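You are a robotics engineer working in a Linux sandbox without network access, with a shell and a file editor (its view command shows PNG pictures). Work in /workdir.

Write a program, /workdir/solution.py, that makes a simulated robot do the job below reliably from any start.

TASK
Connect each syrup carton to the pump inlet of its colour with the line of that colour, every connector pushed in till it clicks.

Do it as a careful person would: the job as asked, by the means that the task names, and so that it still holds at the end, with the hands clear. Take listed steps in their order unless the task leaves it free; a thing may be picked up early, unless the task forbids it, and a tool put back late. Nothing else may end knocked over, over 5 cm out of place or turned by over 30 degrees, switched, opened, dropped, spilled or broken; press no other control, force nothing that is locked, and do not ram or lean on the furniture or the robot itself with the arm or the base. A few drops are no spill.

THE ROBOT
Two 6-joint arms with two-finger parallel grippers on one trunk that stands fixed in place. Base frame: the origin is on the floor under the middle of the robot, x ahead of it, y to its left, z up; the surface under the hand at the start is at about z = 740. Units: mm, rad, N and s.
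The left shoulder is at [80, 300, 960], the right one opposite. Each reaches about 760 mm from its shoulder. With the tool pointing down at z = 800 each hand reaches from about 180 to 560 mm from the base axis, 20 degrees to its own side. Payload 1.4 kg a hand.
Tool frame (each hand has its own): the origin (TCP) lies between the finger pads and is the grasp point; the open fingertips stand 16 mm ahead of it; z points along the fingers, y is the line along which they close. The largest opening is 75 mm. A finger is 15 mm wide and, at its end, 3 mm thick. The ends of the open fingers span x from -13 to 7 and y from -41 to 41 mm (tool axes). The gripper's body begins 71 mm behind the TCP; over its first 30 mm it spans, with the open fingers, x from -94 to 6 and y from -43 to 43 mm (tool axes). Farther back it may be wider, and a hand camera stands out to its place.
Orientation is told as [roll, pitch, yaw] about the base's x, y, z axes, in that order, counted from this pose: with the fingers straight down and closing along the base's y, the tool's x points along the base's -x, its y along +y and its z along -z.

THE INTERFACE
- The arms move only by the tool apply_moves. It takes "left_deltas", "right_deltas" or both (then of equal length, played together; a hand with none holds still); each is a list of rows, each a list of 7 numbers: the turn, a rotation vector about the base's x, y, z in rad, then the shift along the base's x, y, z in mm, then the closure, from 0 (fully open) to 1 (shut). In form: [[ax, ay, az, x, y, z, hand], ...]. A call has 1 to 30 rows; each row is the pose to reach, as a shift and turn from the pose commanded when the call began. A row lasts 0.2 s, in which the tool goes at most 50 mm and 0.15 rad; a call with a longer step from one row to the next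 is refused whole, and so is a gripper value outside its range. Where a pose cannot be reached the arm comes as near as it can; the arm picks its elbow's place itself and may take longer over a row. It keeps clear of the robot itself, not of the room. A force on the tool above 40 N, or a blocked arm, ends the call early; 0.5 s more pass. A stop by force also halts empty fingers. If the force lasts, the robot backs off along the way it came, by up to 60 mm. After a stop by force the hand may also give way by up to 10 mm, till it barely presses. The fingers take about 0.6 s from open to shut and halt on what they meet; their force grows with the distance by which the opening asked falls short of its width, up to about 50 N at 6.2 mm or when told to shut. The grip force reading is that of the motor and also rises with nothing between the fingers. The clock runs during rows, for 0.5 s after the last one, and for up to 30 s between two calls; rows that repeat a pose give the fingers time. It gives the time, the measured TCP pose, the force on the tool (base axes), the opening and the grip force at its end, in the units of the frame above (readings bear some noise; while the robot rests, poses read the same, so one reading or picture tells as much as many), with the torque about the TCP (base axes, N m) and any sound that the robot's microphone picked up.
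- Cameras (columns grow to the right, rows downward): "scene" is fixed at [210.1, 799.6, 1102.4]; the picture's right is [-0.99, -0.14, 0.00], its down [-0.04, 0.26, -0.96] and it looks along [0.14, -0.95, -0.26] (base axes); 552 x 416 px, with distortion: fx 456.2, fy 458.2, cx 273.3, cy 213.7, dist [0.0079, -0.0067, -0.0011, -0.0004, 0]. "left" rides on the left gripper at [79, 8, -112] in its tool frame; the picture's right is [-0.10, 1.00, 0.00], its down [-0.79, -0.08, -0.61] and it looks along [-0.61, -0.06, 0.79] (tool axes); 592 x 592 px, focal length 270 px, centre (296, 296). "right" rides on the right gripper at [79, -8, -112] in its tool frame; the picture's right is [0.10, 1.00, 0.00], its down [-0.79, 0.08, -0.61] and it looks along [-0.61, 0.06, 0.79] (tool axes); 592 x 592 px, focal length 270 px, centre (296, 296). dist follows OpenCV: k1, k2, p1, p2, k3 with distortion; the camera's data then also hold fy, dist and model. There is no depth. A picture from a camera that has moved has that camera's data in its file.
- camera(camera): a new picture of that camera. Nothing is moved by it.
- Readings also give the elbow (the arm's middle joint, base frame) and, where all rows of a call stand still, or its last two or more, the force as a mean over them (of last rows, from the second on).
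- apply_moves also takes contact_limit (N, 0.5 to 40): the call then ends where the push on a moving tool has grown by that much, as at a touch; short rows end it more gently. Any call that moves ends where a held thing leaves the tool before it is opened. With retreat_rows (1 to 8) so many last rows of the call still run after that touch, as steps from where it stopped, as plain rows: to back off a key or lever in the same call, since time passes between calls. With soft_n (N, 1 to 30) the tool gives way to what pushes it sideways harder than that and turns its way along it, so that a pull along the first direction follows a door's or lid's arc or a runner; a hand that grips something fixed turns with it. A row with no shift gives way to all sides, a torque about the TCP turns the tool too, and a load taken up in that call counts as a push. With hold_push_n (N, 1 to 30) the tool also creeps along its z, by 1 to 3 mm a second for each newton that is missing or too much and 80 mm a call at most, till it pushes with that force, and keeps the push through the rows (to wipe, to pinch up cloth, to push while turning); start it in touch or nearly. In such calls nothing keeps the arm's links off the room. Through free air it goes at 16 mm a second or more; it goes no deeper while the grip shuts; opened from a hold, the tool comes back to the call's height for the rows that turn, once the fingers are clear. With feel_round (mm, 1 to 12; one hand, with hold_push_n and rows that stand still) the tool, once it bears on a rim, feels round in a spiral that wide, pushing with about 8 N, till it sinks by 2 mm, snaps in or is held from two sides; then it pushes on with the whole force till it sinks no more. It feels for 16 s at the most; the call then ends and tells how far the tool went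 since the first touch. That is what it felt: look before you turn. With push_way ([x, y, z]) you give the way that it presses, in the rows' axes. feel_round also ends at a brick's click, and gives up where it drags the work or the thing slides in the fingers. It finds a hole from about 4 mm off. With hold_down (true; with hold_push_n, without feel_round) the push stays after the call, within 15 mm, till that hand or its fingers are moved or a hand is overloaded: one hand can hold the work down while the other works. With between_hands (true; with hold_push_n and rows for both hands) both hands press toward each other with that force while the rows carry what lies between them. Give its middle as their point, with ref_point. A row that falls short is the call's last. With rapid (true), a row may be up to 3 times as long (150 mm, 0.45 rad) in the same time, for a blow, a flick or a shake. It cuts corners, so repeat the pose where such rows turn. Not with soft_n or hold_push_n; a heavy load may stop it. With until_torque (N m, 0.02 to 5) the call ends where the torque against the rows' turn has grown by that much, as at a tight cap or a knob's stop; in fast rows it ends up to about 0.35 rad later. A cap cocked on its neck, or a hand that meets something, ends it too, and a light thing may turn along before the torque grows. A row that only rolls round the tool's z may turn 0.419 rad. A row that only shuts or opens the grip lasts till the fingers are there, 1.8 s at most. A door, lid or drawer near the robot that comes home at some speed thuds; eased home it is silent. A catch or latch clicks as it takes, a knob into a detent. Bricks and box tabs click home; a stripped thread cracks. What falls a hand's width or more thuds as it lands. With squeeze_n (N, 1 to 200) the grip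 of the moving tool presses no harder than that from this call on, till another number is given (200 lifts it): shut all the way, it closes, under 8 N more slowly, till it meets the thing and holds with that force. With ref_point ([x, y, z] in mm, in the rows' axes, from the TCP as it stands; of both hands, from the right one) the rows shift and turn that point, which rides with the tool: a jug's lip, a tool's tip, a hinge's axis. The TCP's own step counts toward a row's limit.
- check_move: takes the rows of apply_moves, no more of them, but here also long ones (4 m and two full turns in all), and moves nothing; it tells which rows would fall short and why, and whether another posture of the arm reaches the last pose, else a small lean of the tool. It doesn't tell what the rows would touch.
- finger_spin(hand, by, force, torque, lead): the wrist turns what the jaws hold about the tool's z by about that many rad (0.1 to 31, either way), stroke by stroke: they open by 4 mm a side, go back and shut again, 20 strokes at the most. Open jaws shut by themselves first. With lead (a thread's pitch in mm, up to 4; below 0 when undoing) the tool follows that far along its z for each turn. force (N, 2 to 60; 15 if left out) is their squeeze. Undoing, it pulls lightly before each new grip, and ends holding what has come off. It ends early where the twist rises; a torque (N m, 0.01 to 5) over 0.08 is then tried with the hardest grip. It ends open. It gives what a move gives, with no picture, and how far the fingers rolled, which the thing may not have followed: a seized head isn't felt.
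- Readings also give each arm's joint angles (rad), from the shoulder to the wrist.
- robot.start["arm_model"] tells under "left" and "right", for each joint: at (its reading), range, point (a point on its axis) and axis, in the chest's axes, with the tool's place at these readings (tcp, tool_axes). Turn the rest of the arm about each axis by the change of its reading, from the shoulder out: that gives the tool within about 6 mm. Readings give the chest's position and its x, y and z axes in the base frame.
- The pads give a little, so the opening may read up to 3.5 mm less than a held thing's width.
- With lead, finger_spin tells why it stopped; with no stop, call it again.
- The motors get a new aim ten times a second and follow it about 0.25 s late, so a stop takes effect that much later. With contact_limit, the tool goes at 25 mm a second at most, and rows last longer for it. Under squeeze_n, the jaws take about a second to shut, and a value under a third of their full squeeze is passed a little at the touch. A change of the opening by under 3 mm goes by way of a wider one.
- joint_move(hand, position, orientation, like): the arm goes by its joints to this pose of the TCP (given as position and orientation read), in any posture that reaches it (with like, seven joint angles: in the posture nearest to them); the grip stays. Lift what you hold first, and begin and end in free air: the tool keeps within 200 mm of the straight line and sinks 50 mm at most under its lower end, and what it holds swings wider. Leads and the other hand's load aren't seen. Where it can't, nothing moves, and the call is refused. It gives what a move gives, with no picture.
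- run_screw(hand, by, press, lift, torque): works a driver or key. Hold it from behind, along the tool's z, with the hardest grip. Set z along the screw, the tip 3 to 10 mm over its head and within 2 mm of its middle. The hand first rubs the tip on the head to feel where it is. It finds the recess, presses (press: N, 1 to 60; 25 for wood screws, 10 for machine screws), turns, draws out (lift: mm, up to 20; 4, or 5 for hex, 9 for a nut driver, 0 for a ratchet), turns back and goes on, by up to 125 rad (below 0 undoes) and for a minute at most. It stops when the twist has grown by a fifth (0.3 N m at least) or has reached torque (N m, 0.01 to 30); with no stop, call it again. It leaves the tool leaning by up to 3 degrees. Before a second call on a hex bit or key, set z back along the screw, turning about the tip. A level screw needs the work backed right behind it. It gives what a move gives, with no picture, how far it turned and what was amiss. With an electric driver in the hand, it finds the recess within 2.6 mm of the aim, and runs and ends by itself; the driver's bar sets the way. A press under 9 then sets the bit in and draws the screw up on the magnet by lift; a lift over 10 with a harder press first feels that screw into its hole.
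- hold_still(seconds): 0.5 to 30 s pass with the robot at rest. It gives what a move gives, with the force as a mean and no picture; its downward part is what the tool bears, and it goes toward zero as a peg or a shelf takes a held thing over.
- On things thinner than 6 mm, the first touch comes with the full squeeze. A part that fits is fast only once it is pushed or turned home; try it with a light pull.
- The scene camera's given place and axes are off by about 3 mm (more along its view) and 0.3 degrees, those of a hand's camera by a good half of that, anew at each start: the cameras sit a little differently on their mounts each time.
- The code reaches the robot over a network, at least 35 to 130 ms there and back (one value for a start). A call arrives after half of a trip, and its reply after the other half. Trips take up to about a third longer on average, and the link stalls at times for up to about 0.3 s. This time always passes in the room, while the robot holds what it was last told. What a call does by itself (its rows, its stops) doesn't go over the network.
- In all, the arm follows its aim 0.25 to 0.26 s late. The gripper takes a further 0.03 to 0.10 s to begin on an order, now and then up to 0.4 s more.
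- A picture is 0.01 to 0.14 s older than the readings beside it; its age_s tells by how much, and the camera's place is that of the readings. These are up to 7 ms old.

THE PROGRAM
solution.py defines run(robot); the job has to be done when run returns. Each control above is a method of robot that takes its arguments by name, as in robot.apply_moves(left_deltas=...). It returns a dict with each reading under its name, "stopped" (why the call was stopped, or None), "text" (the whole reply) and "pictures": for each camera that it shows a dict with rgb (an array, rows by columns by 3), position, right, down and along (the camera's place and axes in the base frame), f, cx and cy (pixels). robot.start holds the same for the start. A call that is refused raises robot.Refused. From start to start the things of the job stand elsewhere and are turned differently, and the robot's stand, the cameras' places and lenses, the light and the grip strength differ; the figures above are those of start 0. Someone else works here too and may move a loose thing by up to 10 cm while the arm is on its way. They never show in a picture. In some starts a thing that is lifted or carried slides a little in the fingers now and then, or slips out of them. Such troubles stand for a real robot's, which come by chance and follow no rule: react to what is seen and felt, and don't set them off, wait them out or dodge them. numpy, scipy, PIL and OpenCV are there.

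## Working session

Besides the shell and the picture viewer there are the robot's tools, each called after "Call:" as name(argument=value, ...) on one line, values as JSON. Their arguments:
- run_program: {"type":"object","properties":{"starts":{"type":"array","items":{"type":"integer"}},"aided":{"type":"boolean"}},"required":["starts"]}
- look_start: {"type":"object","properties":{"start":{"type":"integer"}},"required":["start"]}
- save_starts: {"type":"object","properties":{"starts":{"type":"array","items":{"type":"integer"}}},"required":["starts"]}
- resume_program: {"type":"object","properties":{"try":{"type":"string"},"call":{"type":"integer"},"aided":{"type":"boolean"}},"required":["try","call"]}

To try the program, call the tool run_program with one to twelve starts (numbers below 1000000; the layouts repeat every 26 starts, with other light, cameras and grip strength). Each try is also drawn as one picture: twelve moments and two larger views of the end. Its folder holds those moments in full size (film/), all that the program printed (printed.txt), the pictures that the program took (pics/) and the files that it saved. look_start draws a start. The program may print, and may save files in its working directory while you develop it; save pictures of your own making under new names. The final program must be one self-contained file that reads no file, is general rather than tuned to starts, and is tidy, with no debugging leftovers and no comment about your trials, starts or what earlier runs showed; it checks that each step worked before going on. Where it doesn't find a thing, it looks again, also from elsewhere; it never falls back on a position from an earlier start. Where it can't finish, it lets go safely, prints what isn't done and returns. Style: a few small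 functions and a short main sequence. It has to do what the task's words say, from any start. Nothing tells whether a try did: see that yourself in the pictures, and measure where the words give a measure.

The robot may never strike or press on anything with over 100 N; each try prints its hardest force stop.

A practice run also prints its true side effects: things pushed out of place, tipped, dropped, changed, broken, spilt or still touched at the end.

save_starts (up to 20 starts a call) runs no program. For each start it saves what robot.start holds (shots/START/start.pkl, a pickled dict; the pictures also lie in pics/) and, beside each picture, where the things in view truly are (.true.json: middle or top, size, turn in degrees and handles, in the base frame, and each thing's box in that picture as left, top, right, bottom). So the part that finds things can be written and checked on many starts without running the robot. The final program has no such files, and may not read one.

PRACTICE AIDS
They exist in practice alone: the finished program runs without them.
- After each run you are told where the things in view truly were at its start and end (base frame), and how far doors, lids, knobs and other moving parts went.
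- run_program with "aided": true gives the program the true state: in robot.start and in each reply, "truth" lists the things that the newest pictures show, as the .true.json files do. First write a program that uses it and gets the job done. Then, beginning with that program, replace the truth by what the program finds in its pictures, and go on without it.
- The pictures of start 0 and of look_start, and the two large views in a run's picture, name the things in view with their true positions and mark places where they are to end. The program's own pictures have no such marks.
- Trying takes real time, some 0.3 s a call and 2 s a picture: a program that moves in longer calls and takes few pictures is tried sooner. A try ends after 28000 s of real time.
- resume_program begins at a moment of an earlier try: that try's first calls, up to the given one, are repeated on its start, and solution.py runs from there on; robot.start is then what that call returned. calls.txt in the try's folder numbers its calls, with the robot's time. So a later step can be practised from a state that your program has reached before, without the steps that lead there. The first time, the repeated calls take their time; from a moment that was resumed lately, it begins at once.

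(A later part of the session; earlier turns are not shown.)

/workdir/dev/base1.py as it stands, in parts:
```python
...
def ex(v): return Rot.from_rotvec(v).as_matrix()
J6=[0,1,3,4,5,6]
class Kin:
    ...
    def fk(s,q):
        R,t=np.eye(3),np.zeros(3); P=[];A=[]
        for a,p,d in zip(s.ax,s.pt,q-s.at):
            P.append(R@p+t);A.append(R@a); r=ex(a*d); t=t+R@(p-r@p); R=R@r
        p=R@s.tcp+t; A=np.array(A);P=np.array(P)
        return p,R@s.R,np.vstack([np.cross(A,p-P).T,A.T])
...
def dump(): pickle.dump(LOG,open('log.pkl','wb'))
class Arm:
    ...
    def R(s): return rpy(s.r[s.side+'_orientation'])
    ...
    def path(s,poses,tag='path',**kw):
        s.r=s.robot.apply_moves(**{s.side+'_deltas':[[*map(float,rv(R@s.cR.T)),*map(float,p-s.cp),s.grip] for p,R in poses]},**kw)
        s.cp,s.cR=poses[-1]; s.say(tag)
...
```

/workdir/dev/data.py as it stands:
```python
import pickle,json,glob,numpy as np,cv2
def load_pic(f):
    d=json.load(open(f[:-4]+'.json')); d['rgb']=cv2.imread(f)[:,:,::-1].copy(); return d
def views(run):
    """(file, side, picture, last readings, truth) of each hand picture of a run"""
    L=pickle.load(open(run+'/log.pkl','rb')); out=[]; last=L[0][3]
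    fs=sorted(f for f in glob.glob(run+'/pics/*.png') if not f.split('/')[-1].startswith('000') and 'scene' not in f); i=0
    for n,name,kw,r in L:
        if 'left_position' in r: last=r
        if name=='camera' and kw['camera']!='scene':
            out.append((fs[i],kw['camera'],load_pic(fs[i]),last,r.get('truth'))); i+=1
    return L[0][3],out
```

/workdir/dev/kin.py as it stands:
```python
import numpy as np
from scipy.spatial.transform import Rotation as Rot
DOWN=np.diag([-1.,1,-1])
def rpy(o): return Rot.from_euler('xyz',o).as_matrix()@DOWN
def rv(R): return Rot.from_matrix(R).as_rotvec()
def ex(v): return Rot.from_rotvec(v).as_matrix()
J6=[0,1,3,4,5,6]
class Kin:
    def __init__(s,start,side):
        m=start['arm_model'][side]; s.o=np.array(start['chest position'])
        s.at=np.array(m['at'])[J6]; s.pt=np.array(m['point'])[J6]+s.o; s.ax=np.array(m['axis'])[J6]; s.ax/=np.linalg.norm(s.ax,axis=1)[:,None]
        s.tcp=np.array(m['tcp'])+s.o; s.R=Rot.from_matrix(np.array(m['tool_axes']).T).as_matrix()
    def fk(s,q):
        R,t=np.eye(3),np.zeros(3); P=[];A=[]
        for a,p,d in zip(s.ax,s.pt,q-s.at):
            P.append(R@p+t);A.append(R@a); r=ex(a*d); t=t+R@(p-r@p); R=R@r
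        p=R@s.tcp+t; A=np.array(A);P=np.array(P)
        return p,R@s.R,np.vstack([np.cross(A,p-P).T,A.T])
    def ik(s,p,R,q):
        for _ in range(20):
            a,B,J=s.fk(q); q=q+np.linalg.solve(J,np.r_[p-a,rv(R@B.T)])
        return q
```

View /workdir/v/a.png

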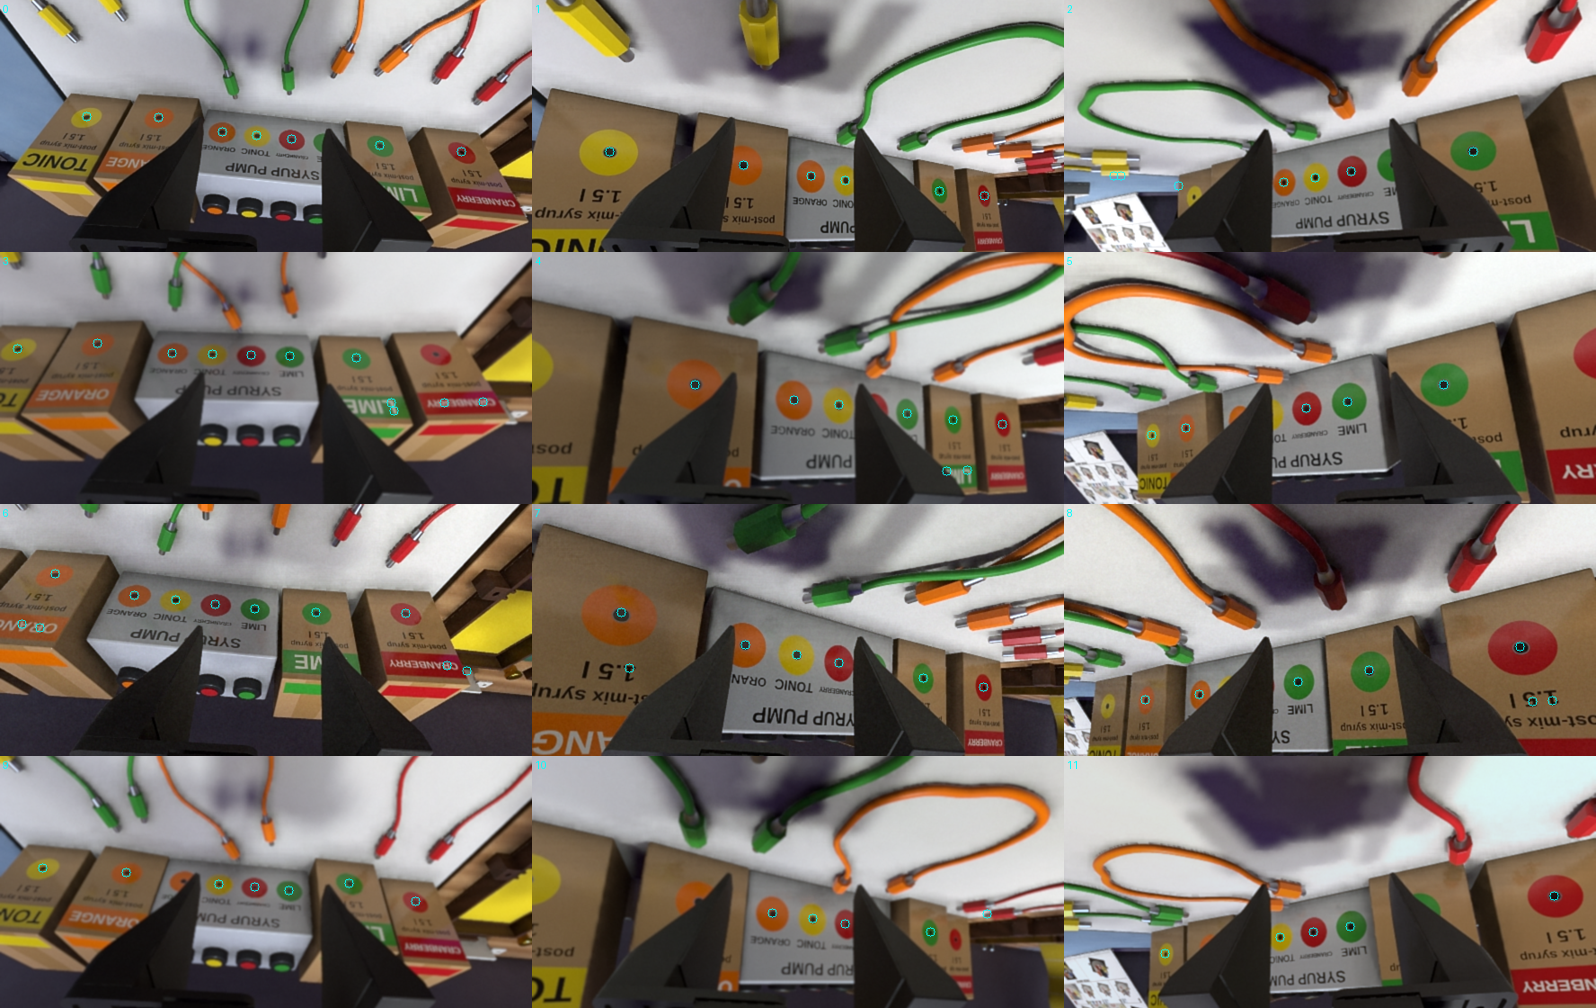

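View /workdir/v/b.png

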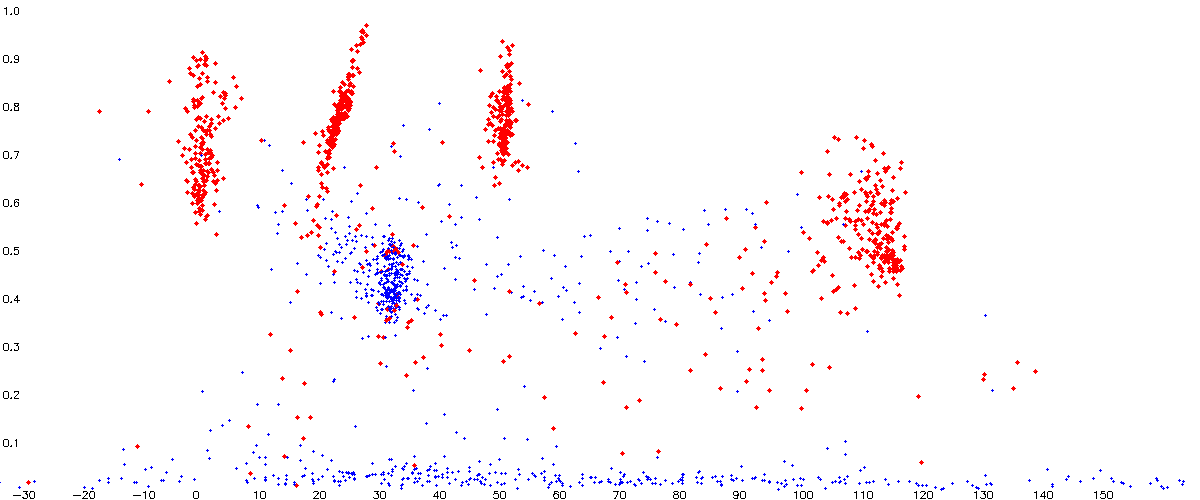

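```bash
cd /workdir; cat > dev/vis1.py <<'E'
import numpy as np, cv2
from scipy.optimize import least_squares
from scipy.spatial.transform import Rotation as Rot
TABLE=740.; PORT_Z=790.; DISC=21.
COL={'red':((-14,10),.45,(1,-1.85,.85)),'orange':((12,29.5),.5,(1,-1.5,.5)),'yellow':((42,62),.5,(-1.1,2.1,-1)),'green':((90,140),.3,(-1,1,0))}
def hue_sat(rgb):
    h=cv2.cvtColor(np.asarray(rgb,np.float32).reshape(1,-1,3),cv2.COLOR_RGB2HSV).reshape(np.shape(rgb))
    return (h[...,0]+60)%360-60,h[...,1],h[...,2]
def is_col(rgb,c):
    h,s,v=hue_sat(rgb); (lo,hi),smin,_=COL[c]
    if c=='orange': hi=np.where(s>.7,38,hi)
    return (h>lo)&(h<hi)&(s>smin)&(v>.1)
class View:
    def __init__(s,pic):
        s.C=np.array(pic['position'],float); s.A=Rot.from_matrix(np.array([pic['right'],pic['down'],pic['along']]).T).as_matrix()
        s.f=pic['f']; s.c=np.array([pic['cx'],pic['cy']])-.5
        s.img=cv2.GaussianBlur(pic['rgb'].astype(np.float32),(0,0),.6)
        g=np.stack(np.meshgrid(np.arange(250,470,6.),np.arange(-300,300,6.),[TABLE]),-1).reshape(-1,3)
        px=s.sample(s.project(g)); px=px[(px.min(1)>.5*px.max(1))&(px.min(1)>40)&(px.max(1)<248)]
        px=px[px.sum(1)>=np.percentile(px.sum(1),50)] if len(px)>20 else np.ones((1,3))*200
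        s.white=np.median(px,0); s.img=(s.img/s.white).astype(np.float32)
    def project(s,P):
        q=(np.asarray(P)-s.C)@s.A; return q[...,:2]/np.maximum(q[...,2:],1)*s.f+s.c
    def cam_ray(s,uv):
        uv=np.asarray(uv,float); return np.concatenate([(uv-s.c)/s.f,np.ones(uv.shape[:-1]+(1,))],-1)
    def hit(s,uv,axis,level):
        r=s.cam_ray(uv)@s.A.T; return s.C+r*((level-s.C[axis])/r[...,axis])[...,None]
    def sample(s,uv,img=None):
        m=np.asarray(uv,np.float32); flat=m.reshape(-1,m.shape[-2] if m.ndim>2 else 1,2)
        out=cv2.remap(s.img if img is None else img,flat,None,cv2.INTER_LINEAR); return out.reshape(m.shape[:-1]+out.shape[2:])
    def edges(s,uv,n,reach,c):
        t=np.arange(-reach-3,reach+3.01,.5); prof=s.sample(uv[:,None]+n[:,None]*t[:,None])
        sc=prof@np.array(COL[c][2]); ins=is_col(prof,c); val=prof.max(2)
        drop=(sc[:,4:-8]+sc[:,5:-7]-sc[:,7:-5]-sc[:,8:-4])
        ok=ins[:,1:-11]&~ins[:,12:]&(val[:,12:]>.0)
        k=np.clip(np.argmax(drop*ok,1),2,drop.shape[1]-3); i=np.arange(len(uv))
        w=np.maximum(np.stack([drop[i,k+j] for j in range(-2,3)],1),0); peak=w[:,2]>=w.max(1)*.95
        w=np.maximum(w-.5*w[:,2:3],0)+1e-9; off=t[k+6]+(w@np.arange(-2,3))/w.sum(1)*.5
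        return uv+n*off[:,None],ok[i,k]&peak&(drop[i,k]>.02),prof[i,k+12]
def hole_candidates(v,face=505.):
    Y,Z=np.meshgrid(np.arange(-560,560,1.),np.arange(730,860,1.))
    P=np.stack([np.full_like(Y,face),Y,Z],-1); uv=v.project(P); flat=v.sample(uv)
    chroma=flat.max(2)-flat.min(2)
    core=cv2.GaussianBlur(chroma,(0,0),1.2); soft=cv2.GaussianBlur(chroma,(0,0),1.8)
    ring=np.stack([np.roll(soft,(int(round(11*np.sin(a))),int(round(11*np.cos(a)))),(0,1)) for a in np.arange(12)*np.pi/6])
    low=np.sort(ring,0)[2]
    score=(low-core)/(low+.05)
    peaks=(score==cv2.dilate(score,np.ones((15,15))))&(score>.25)&(low>.1)
    return [P[i,j] for i,j in zip(*np.nonzero(peaks))]
ANG=np.arange(48)*np.pi/24; RING=np.stack([0*ANG,np.cos(ANG),np.sin(ANG)],1)
def normals(uv):
    t=np.roll(uv,-1,0)-np.roll(uv,1,0); n=np.stack([t[:,1],-t[:,0]],1); n/=np.linalg.norm(n,axis=1)[:,None]+1e-9
    return n*np.sign(np.sum(n*(uv-uv.mean(0))))
def fit_disc(v,P,c):
    """ellipse fit in the plane x=P[0]"""
    x=np.array([P[1],P[2],DISC,0,0.])
    for reach,tol in ((8,1.5),(3,.6)):
        a=ANG; r=x[2]+x[3]*np.cos(2*a)+x[4]*np.sin(2*a)
        uv=v.project(np.array([P[0],x[0],x[1]])+RING*r[:,None]); scale=np.linalg.norm(uv-uv.mean(0),axis=1).mean()/x[2]
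        e,ok,out=v.edges(uv,normals(uv),max(2,round(reach*scale)),c); ok&=out.max(1)>.17
        if ok.sum()<20: return None
        q=v.hit(e[ok],0,P[0])[:,1:]
        def res(x):
            d=q-x[:2]; a=np.arctan2(d[:,1],d[:,0])
            return np.r_[np.hypot(*d.T)-x[2]-x[3]*np.cos(2*a)-x[4]*np.sin(2*a),.3*x[3:],.3*(x[:2]-P[1:])]
        x=least_squares(res,x,loss='cauchy',f_scale=tol/2).x; r=res(x)[:-4]
    good=np.abs(r)*scale<.6
    if good.sum()<24 or np.hypot(*(x[:2]-P[1:]))>3.5 or not 14<x[2]<30: return None
    ctr=np.array([P[0],x[0],x[1]]); return dict(colour=c,edge=e[ok][good],P=v.C+(ctr-v.C)*DISC/x[2],rms=np.std(r[good])*scale)
def find_discs(v):
    out=[]
    for P in hole_candidates(v):
        px=v.sample(v.project(P+RING*11))
        for c in COL:
            if is_col(px,c).mean()>.65:
                d=fit_disc(v,P,c)
                if d: out.append(d)
    return out
E
cat > dev/t3.py <<'E'
import sys; sys.path.insert(0,'dev')
from data import *; from vis1 import *; from mont import mont
from kin import *
np.set_printoptions(precision=1,suppress=True,linewidth=200)
NAME={'tonic':'yellow','orange':'orange','lime':'green','cranberry':'red'}
ALL={}
for s in [0,3,9,13,19,20]:
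    st,V=views(f'runs/004_start{s}'); cart={}
    for _,_,_,rd,tr in V:
        for t in tr:
            if 'carton' in t['name']: cart[NAME[t['name'].split()[0]]]=(np.array(t['centre']),np.radians(t['yaw']+90))
    px=482 if s in (0,9,19) else 532; py={0:-20,3:-20,9:-70,13:80,19:-120,20:-70}[s]
    ports=[(c,p+70*np.array([-np.cos(a),-np.sin(a),0])-[0,0,30],a) for c,(p,a) in cart.items()]+[(c,np.array([px,py+(i-1.5)*56.5,790]),0) for i,c in enumerate(['orange','yellow','red','green'])]
    rec=[]
    for f,side,pic,rd,tr in V:
        v=View(pic); D=find_discs(v); obs=[]
        for d in D:
            j=min((j for j in range(8) if ports[j][0]==d['colour']),key=lambda j:np.linalg.norm(ports[j][1]-d['P']))
            if np.linalg.norm(ports[j][1]-d['P'])<110: obs.append((j,v.cam_ray(d['edge'])))
            else: print('far',f,d['P'])
        rec.append((side,v.C,v.A,obs,rd))
    print(s,[len(r[3]) for r in rec]); ALL[s]=(st,ports,rec)
pickle.dump(ALL,open('v/discobs.pkl','wb'))
E
time python3 dev/t3.py
```

```text
0 [6, 8, 7, 7, 5, 4, 3, 7, 5, 5, 4, 5, 7, 9, 7, 7, 5, 3, 2, 5, 5, 5, 6, 6]
3 [6, 7, 7, 6, 5, 4, 3, 6, 6, 5, 5, 6, 7, 7, 7, 6, 6, 4, 2, 5, 6, 4, 4, 6]
9 [7, 7, 7, 7, 6, 3, 2, 6, 6, 4, 5, 5, 6, 10, 7, 6, 5, 2, 2, 6, 6, 5, 4, 6]
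13 [6, 7, 8, 7, 4, 2, 2, 6, 6, 8, 6, 6, 7, 6, 7, 7, 5, 4, 4, 5, 5, 4, 6, 5]
19 [8, 9, 6, 7, 6, 6, 4, 6, 6, 5, 6, 5, 5, 7, 7, 5, 2, 2, 1, 6, 4, 5, 5, 5]
20 [7, 7, 7, 7, 5, 5, 3, 5, 7, 4, 5, 6, 5, 7, 7, 5, 4, 2, 1, 3, 5, 5, 4, 4]
real	0m13.950s
user	0m12.465s
sys	0m0.453s
```

```bash
cd /workdir; cat > dev/t4.py <<'E'
import sys; sys.path.insert(0,'dev')
from data import *; from vis1 import *; from kin import *
np.set_printoptions(precision=1,suppress=True,linewidth=200)
ALL=pickle.load(open('v/discobs.pkl','rb'))
def disc_res(C,A,rays,P,a,rad):
    n=np.array([np.cos(a),np.sin(a),0]); r=rays@A.T; t=((P-C)@n)/(r@n)
    return (np.linalg.norm(C+r*t[:,None]-P,axis=1)-rad)*270/t
OUT={}
for s,(st,ports,rec) in ALL.items():
    # drop observations whose ray is far from the consensus
    N=len(rec)
    def unpack(x):
        g=x[:17]; P=[]
        for j,(c,p,a) in enumerate(ports):
            if j<4: P.append((p+[g[3*j],g[3*j+1],0],a+g[3*j+2]/100))
            else: P.append((p+[g[12],(j-5.5)*g[13]+g[14],g[15]],0))
        return P,21+g[16]
    def res(x,keep=None):
        P,rad=unpack(x); r=[x[:12]/.3*1.0]
        for i,(side,C,A,obs,rd) in enumerate(rec):
            d=x[17+6*i:23+6*i]; tcp=np.array(rd[side+'_position']); R=ex(d[:3]/100)
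            for j,rays in obs: r.append(disc_res(tcp+R@(C-tcp)+d[3:],R@A,rays,*P[j],rad)/.5)
            r.append(d/np.array([10,10,10,15,15,15]))
        return np.concatenate(r)
    from scipy.sparse import lil_matrix
    x=np.zeros(17+6*N)
    for it in range(3):
        m=len(res(x)); S=lil_matrix((m,len(x)),dtype=int); S[:,:17]=1; k=12
        for i,r in enumerate(rec):
            n=sum(len(o[1]) for o in r[3])+6; S[k:k+n,17+6*i:23+6*i]=1; k+=n
        x=least_squares(res,x,jac_sparsity=S,loss='soft_l1' if it==0 else 'cauchy',f_scale=3 if it==0 else 1,x_scale='jac',max_nfev=60,tr_options=dict(atol=1e-10,btol=1e-10)).x
        P,rad=unpack(x); bad=0
        for i,(side,C,A,obs,rd) in enumerate(rec):
            d=x[17+6*i:23+6*i]; tcp=np.array(rd[side+'_position']); R=ex(d[:3]/100)
            keep=[o for o in obs if np.median(np.abs(disc_res(tcp+R@(C-tcp)+d[3:],R@A,o[1],*P[o[0]],rad)))<(6 if it==0 else 1.5)]; bad+=len(obs)-len(keep); obs[:]=keep
        if bad: print('dropped',bad)
    print(s,'g',np.round(x[12:17],2).tolist(),x[:12],'rms',np.std(res(x))*.5)
    OUT[s]=(st,[(r[0],r[4],x[17+6*i:23+6*i],len(r[3])) for i,r in enumerate(rec)])
    if s in(0,3):
        for i,r in enumerate(rec):
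            d=x[17+6*i:23+6*i]; print(r[0][0],len(r[3]),np.array(r[4][r[0]+'_position']),'rot',np.degrees(d[:3]/100),'tcp',d[3:])
pickle.dump(OUT,open('v/poses.pkl','wb'))
E
time python3 dev/t4.py
```

```text
dropped 1
0 g [0.22, -0.41, -0.64, -0.12, -0.13] [-0.  -0.2 -0.6  0.1  0.5  0.3 -0.6  0.4 -0.  -0.  -0.2  0.2] rms 0.20602208796753793
r 6 [ 330.3 -248.7  966.9] rot [ 3.4  2.9 -3.5] tcp [-1.5 -1.7 -2.8]
r 8 [337.8 -30.9 961.2] rot [ 1.2  3.4 -3.9] tcp [-1.5 -9.3 -4.6]
r 7 [348.6  48.9 887.3] rot [ 1.1  3.1 -2.9] tcp [ -1.9 -12.9 -11.4]
r 7 [ 351.1 -121.5  876.5] rot [ 2.4  2.8 -2.7] tcp [-3.1 -7.7 -8.9]
r 5 [ 352.6 -281.5  877.2] rot [ 4.2  2.2 -2.8] tcp [-1.4 -0.8 -6.6]
r 4 [ 389.7 -300.9  817.6] rot [ 4.6  2.7 -2. ] tcp [-2.3  0.8 -7.2]
r 3 [ 390.  -248.9  816.7] rot [ 3.8  0.4 -1.8] tcp [ 0.9 -3.6 -8.7]
r 7 [ 386.  -202.   811.6] rot [ 3.4  4.2 -2.1] tcp [-2.8 -4.  -6.2]
r 5 [398.9 -99.3 818.7] rot [ 2.8  2.5 -1.6] tcp [-0.3 -8.6 -9.4]
r 5 [348.2 -54.9 801.6] rot [ 1.7  4.4 -2.3] tcp [ -1.2 -13.2 -10. ]
r 4 [369.6   0.6 813.2] rot [ 1.9  2.  -3. ] tcp [  2.5 -12.3 -10. ]
r 5 [400.9  79.3 820.2] rot [ 1.7  2.4 -2.7] tcp [  1.7 -14.3 -13.6]
l 7 [326.6 249.4 966.8] rot [ 1.3  1.6 -2.6] tcp [0.9 1.  0.1]
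l 8 [337.2  31.7 961.1] rot [ 2.6  0.5 -2.5] tcp [ 2.7  2.3 -3.5]
l 7 [345.8 -49.4 886.4] rot [ 3.9  0.7 -2.2] tcp [ 4.8  4.4 -5.6]
l 7 [350.6 122.8 876.8] rot [ 3.2  0.9 -2. ] tcp [ 2.2  2.7 -3.7]
l 5 [350.2 282.4 877.1] rot [ 2.   2.  -1.8] tcp [ 1.6 -0.1 -1.8]
l 3 [385.1 301.2 810.6] rot [ 1.9  1.9 -1.8] tcp [ 0.9 -0.6 -4.7]
l 2 [389.5 249.4 815.8] rot [ 2.6  1.1 -1.5] tcp [ 0.9  1.9 -4.6]
l 5 [385.8 200.3 810.4] rot [ 2.4  0.1 -1.6] tcp [ 2.8 -1.2 -5.7]
l 5 [400.5  97.9 818.7] rot [ 3.3  0.8 -2.1] tcp [ 4.9  2.8 -4.3]
l 5 [352.3  55.9 802.8] rot [ 3.6  0.4 -1.5] tcp [ 5.5  4.3 -5.7]
l 6 [370.2  -0.8 814.2] rot [ 3.6  1.4 -1.9] tcp [ 6.6  4.7 -2.9]
l 6 [403.  -80.3 824.1] rot [ 4.   0.3 -1.4] tcp [ 7.3  6.1 -6.2]
3 g [0.04, -0.44, -0.62, -0.03, -0.09] [-0.1 -0.1 -0.5 -0.1  0.   0.2  0.4  0.2 -0.3 -0.1 -0.1  0.5] rms 0.14752367960358967
r 6 [ 326.7 -245.9  965.8] rot [-0.5  3.6 -1. ] tcp [ 0.8 -3.2 -3.7]
r 7 [338.  -29.3 958.8] rot [-2.7  2.  -1. ] tcp [  3.  -12.   -3.6]
r 7 [348.1  51.6 886.6] rot [-3.1  1.4 -0.9] tcp [  5.7 -14.   -6.2]
r 6 [ 350.9 -120.6  876.2] rot [-2.   2.5 -0.8] tcp [ 1.8 -8.9 -7.8]
r 5 [ 349.1 -280.7  878.9] rot [ 0.2  3.6 -1.1] tcp [ 0.4  0.5 -9.6]
r 4 [ 386.3 -298.   815.6] rot [ 0.7  3.7 -0.9] tcp [  0.9   3.4 -10. ]
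r 3 [ 389.5 -249.5  816.6] rot [-0.6  3.1 -0.9] tcp [ 2.6 -3.8 -7.2]
r 6 [ 383.4 -200.8  810. ] rot [-0.5  4.  -1. ] tcp [-0.  -2.  -9.4]
r 6 [400.9 -98.4 819.2] rot [-1.9  2.6 -0.8] tcp [ 3.5 -9.3 -8.3]
r 5 [350.7 -55.8 800.7] rot [-2.5  2.3 -1.2] tcp [  3.9 -12.7 -11.2]
r 5 [369.6  -0.2 813.7] rot [-2.8  1.2 -0.8] tcp [  7.3 -13.5  -3.6]
r 6 [399.8  78.8 822. ] rot [-2.9  1.5 -1.1] tcp [  6.6 -13.8  -7.2]
l 7 [326.8 247.4 967.9] rot [ 0.2  1.3 -1. ] tcp [-3.4  0.7  5. ]
l 7 [337.1  30.5 961.8] rot [ 1.3  1.5 -0.9] tcp [0.4 2.9 3.9]
l 7 [345.8 -49.7 886.2] rot [ 2.   1.1 -0.8] tcp [-0.2  4.7 -0.8]
l 6 [350.7 119.7 878.6] rot [ 1.5  1.2 -1. ] tcp [-3.7  2.   0.7]
l 6 [348.2 282.5 879.3] rot [ 0.6  1.4 -0.8] tcp [-4.6 -0.1  1.8]
l 4 [385.8 299.5 814.2] rot [ 0.5  1.5 -0.9] tcp [-5.5 -0.9  1. ]
l 2 [389.1 249.6 817.5] rot [ 0.9  1.2 -0.6] tcp [-4.9 -0.5 -0.7]
l 5 [384.6 200.7 811.3] rot [ 0.9  0.7 -0.9] tcp [-3.8  2.1  0. ]
l 6 [399.5  97.5 819.5] rot [ 1.5  1.1 -1. ] tcp [-2.4  4.  -0.7]
l 4 [350.4  57.3 801.4] rot [ 1.8  0.7 -0.9] tcp [-0.9  7.2 -1.6]
l 4 [371.4  -0.  813.5] rot [ 1.8  1.4 -0.5] tcp [-0.6  3.6 -0.9]
l 6 [401.5 -81.4 822.4] rot [ 2.1  0.7 -0.5] tcp [ 0.8  6.3 -3.1]
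dropped 6
9 g [0.4, -0.23, -0.56, -0.22, -0.12] [ 0.1 -0.4 -0.5  0.   0.1  0.3 -0.5 -0.  -0.  -0.1  0.3  0.2] rms 0.2392091570103112
dropped 2
13 g [0.42, -0.37, -0.68, -0.14, -0.15] [-0.1  0.2  0.3  0.  -0.3 -1.2  0.   0.4 -0.1  0.1 -0.5  0.6] rms 0.17946049617775756
dropped 5
19 g [-0.1, -0.44, 0.08, -0.07, -0.04] [ 0.2  0.1  0.   0.  -0.2  0.3 -0.2 -0.1 -0.1 -0.1  0.1 -0.5] rms 0.1626090213694035
dropped 2
20 g [0.66, -0.3, -0.55, -0.35, -0.21] [-0.1 -0.2 -2.7  0.   0.1 -0.   0.3 -0.7  0.5 -0.5  0.5 -1.3] rms 0.45546022330071856
real	1m28.896s
user	1m21.867s
sys	0m0.376s
```

```bash
cd /workdir; cat > dev/t5.py <<'E'
import sys; sys.path.insert(0,'dev')
from data import *; from kin import *
np.set_printoptions(precision=1,suppress=True,linewidth=200)
O=pickle.load(open('v/poses.pkl','rb'))
def sk(v): return np.array([[0,-v[2],v[1]],[v[2],0,-v[0]],[-v[1],v[0],0]])
for model in ['offs','offs+base','offs+base+sag','offs+base+sag+scale']:
  RES=[]
  for s,(st,rec) in O.items():
    for side in ('right','left'):
        K=Kin(st,side); H=[];Y=[];Wt=[]
        for sd,rd,d,n in rec:
            if sd!=side or n<4: continue
            q=np.array(rd[side+'_joint angles'])[J6]; p,R,J=K.fk(q)
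            B=[J*.03]
            if 'base' in model:
                b=np.zeros((6,6)); b[:3,:3]=np.eye(3)*3; b[:3,3:]=-sk(p-K.pt[0])*.01; b[3:,3:]=np.eye(3)*.01; B.append(b)
                b=np.zeros((6,6)); b[:3,:3]=R*1.5; b[3:,3:]=R*.003; B.append(b)
            if 'sag' in model: B.append(J*(J[2]/400)*.02)
            if 'scale' in model: B.append(J*(q-K.at)*.01)
            w=1/np.array([1,1,1.5,.005,.01,.005])
            H.append(np.hstack(B)*w[:,None]); Y.append(np.r_[d[3:],d[:3]/100]*w)
        H=np.vstack(H);Y=np.concatenate(Y); x=np.linalg.solve(H.T@H+np.eye(H.shape[1]),H.T@Y)
        r=((Y-H@x).reshape(-1,6)/w); r[:,3:]=np.degrees(r[:,3:]); RES.append(r)
        if model in('offs','offs+base+sag'): print(s,side,'deg',np.degrees(x[:6]*.03),x[6:],'res',np.round(r.std(0),2).tolist())
  print(model,np.round(np.vstack(RES).std(0),2).tolist())
E
python3 dev/t5.py
```

```text
0 right deg [-2.4  0.8 -0.1  1.6 -3.2  2.5] [] res [3.28, 2.15, 0.97, 0.22, 0.66, 0.25]
0 left deg [-0.4  1.9 -2.1  1.9  0.1 -3.1] [] res [2.14, 2.39, 1.3, 0.21, 0.29, 0.2]
3 right deg [-1.4  2.1 -2.3  3.5 -0.4 -0.2] [] res [1.41, 4.64, 3.1, 0.28, 0.53, 0.14]
3 left deg [-0.3  0.1 -0.5  1.7 -0.4 -1.3] [] res [1.67, 1.73, 1.83, 0.16, 0.19, 0.11]
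9 right deg [-0.3 -1.1  1.2 -0.4 -0.2  3.1] [] res [2.2, 1.54, 2.15, 0.15, 0.59, 0.17]
9 left deg [ 1.4 -1.4  1.4 -1.4  1.8 -0.4] [] res [1.1, 2.3, 3.43, 0.31, 0.42, 0.27]
13 right deg [ 1.1 -1.8  2.2 -2.7  0.8  1.9] [] res [1.5, 1.46, 3.38, 0.26, 0.22, 0.18]
13 left deg [-1.2  1.1 -1.3  2.  -1.7 -2.5] [] res [1.13, 2.09, 1.33, 0.15, 0.25, 0.19]
19 right deg [ 0.4  0.1  0.4 -0.1  1.  -0.5] [] res [0.83, 1.13, 1.2, 0.19, 0.15, 0.1]
19 left deg [-1.6  1.4 -1.2  2.1 -0.9  0.5] [] res [1.27, 2.13, 1.27, 0.19, 0.48, 0.19]
20 right deg [-1.2  1.4 -1.7  1.8 -0.9 -0.6] [] res [2.65, 2.96, 1.17, 0.26, 0.61, 0.19]
20 left deg [-0.6  0.6 -0.9  2.   0.5  0.6] [] res [0.73, 1.73, 1.57, 0.31, 0.2, 0.2]
offs [1.94, 2.44, 2.12, 0.24, 0.47, 0.19]
offs+base [0.73, 0.82, 0.83, 0.12, 0.26, 0.18]
0 right deg [-0.4 -0.1  0.2  1.6 -2.5  4.4] [ 3.2 -2.2 -0.1 -0.2 -1.2 -0.1  0.5 -1.1 -0.1 -0.1  0.5  0.4  0.  -0.7 -0.5 -0.6 -0.1 -0. ] res [1.02, 0.92, 0.62, 0.16, 0.35, 0.22]
0 left deg [-0.3  0.9 -0.8  1.6 -0.1 -2.8] [ 1.6 -0.9 -0.1  0.  -1.4  0.1 -0.1 -1.   1.  -0.1  0.2  0.3  0.  -0.2 -0.4 -0.4  0.4 -0. ] res [0.7, 0.76, 0.77, 0.11, 0.31, 0.21]
3 right deg [0.3 0.1 0.6 3.3 0.3 1.4] [ 5.1 -0.3 -0.3  0.4 -1.3  0.1 -0.7  0.   0.5  0.6 -0.   0.1  0.  -0.3 -0.1 -0.5  0.4 -0. ] res [0.65, 1.03, 0.89, 0.07, 0.11, 0.11]
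3 left deg [-0.6  0.1  0.1  0.7 -0.7 -1.4] [ 0.9 -0.9  1.1  0.  -0.7  0.1  0.7 -0.1 -1.7  0.  -0.1  0.1  0.  -0.4 -0.1 -0.8 -0.2  0. ] res [0.55, 0.76, 0.85, 0.08, 0.23, 0.1]
9 right deg [ 0.1  0.   0.3 -0.9  0.1  3.5] [-0.1 -1.2  1.   0.5 -0.2  0.   0.6 -0.9 -1.3  0.1  0.5  0.3  0.  -0.4 -0.1 -0.7  0.1 -0. ] res [0.74, 0.81, 0.97, 0.14, 0.51, 0.18]
9 left deg [ 0.2  0.5  0.  -2.2  0.7 -1.3] [-2.5 -0.2  0.6  0.2 -1.7 -0.   1.4 -0.2 -0.9 -0.6 -0.1  0.1  0.  -0.2 -0.1 -0.3  0.3 -0. ] res [0.66, 0.67, 0.54, 0.1, 0.15, 0.19]
13 right deg [ 0.8 -0.8  0.7 -3.   0.4  1.8] [-1.6 -0.7  0.2  0.1 -1.3  0.1  0.8 -0.8 -0.6  0.2  0.1  0.2  0.  -0.7 -0.2 -0.1  0.3 -0. ] res [0.55, 0.47, 0.93, 0.16, 0.24, 0.19]
13 left deg [-0.9  0.1 -0.2  1.4 -1.9 -2.1] [ 1.6 -0.7  0.4  0.5 -0.9  0.2 -0.4 -0.1  0.2  0.1  0.4  0.1  0.  -0.3 -0.4 -0.4  0.1 -0. ] res [0.42, 0.51, 0.97, 0.1, 0.26, 0.19]
19 right deg [ 0.3 -0.2  0.5 -0.3  0.7 -0.4] [ 0.6  0.1 -0.2 -0.  -1.3  0.1  0.6  0.5 -0.3  0.   0.1 -0.1  0.  -0.5 -0.3 -0.5  0.1  0. ] res [0.47, 0.64, 0.6, 0.09, 0.17, 0.1]
19 left deg [-0.5  0.5 -0.3  2.3 -0.7  1.7] [ 2.7  0.5 -0.4 -0.  -1.1  0.1 -0.2 -0.1  0.9  0.1  0.1 -0.1  0.  -0.2 -0.5 -0.3  0.4 -0. ] res [0.67, 0.79, 0.5, 0.06, 0.23, 0.19]
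20 right deg [ 0.4  0.9  0.2  1.2 -0.5  1. ] [ 3.6 -1.9  0.8 -0.2 -1.1  0.1 -0.6  0.7 -0.1  0.5  0.3 -0.   0.  -0.2  0.3 -0.7  0.6  0. ] res [1.24, 1.06, 0.62, 0.1, 0.26, 0.19]
20 left deg [-0.3  1.  -0.4  1.4  0.1  1.1] [ 1.3  0.2  0.6  0.1 -1.9  0.1  0.5  0.2 -0.9 -0.2 -0.3 -0.1  0.  -0.3 -0.1 -0.3  0.1  0. ] res [0.39, 0.7, 0.63, 0.09, 0.17, 0.17]
offs+base+sag [0.72, 0.78, 0.76, 0.11, 0.27, 0.17]
offs+base+sag+scale [0.71, 0.71, 0.73, 0.1, 0.27, 0.17]
```

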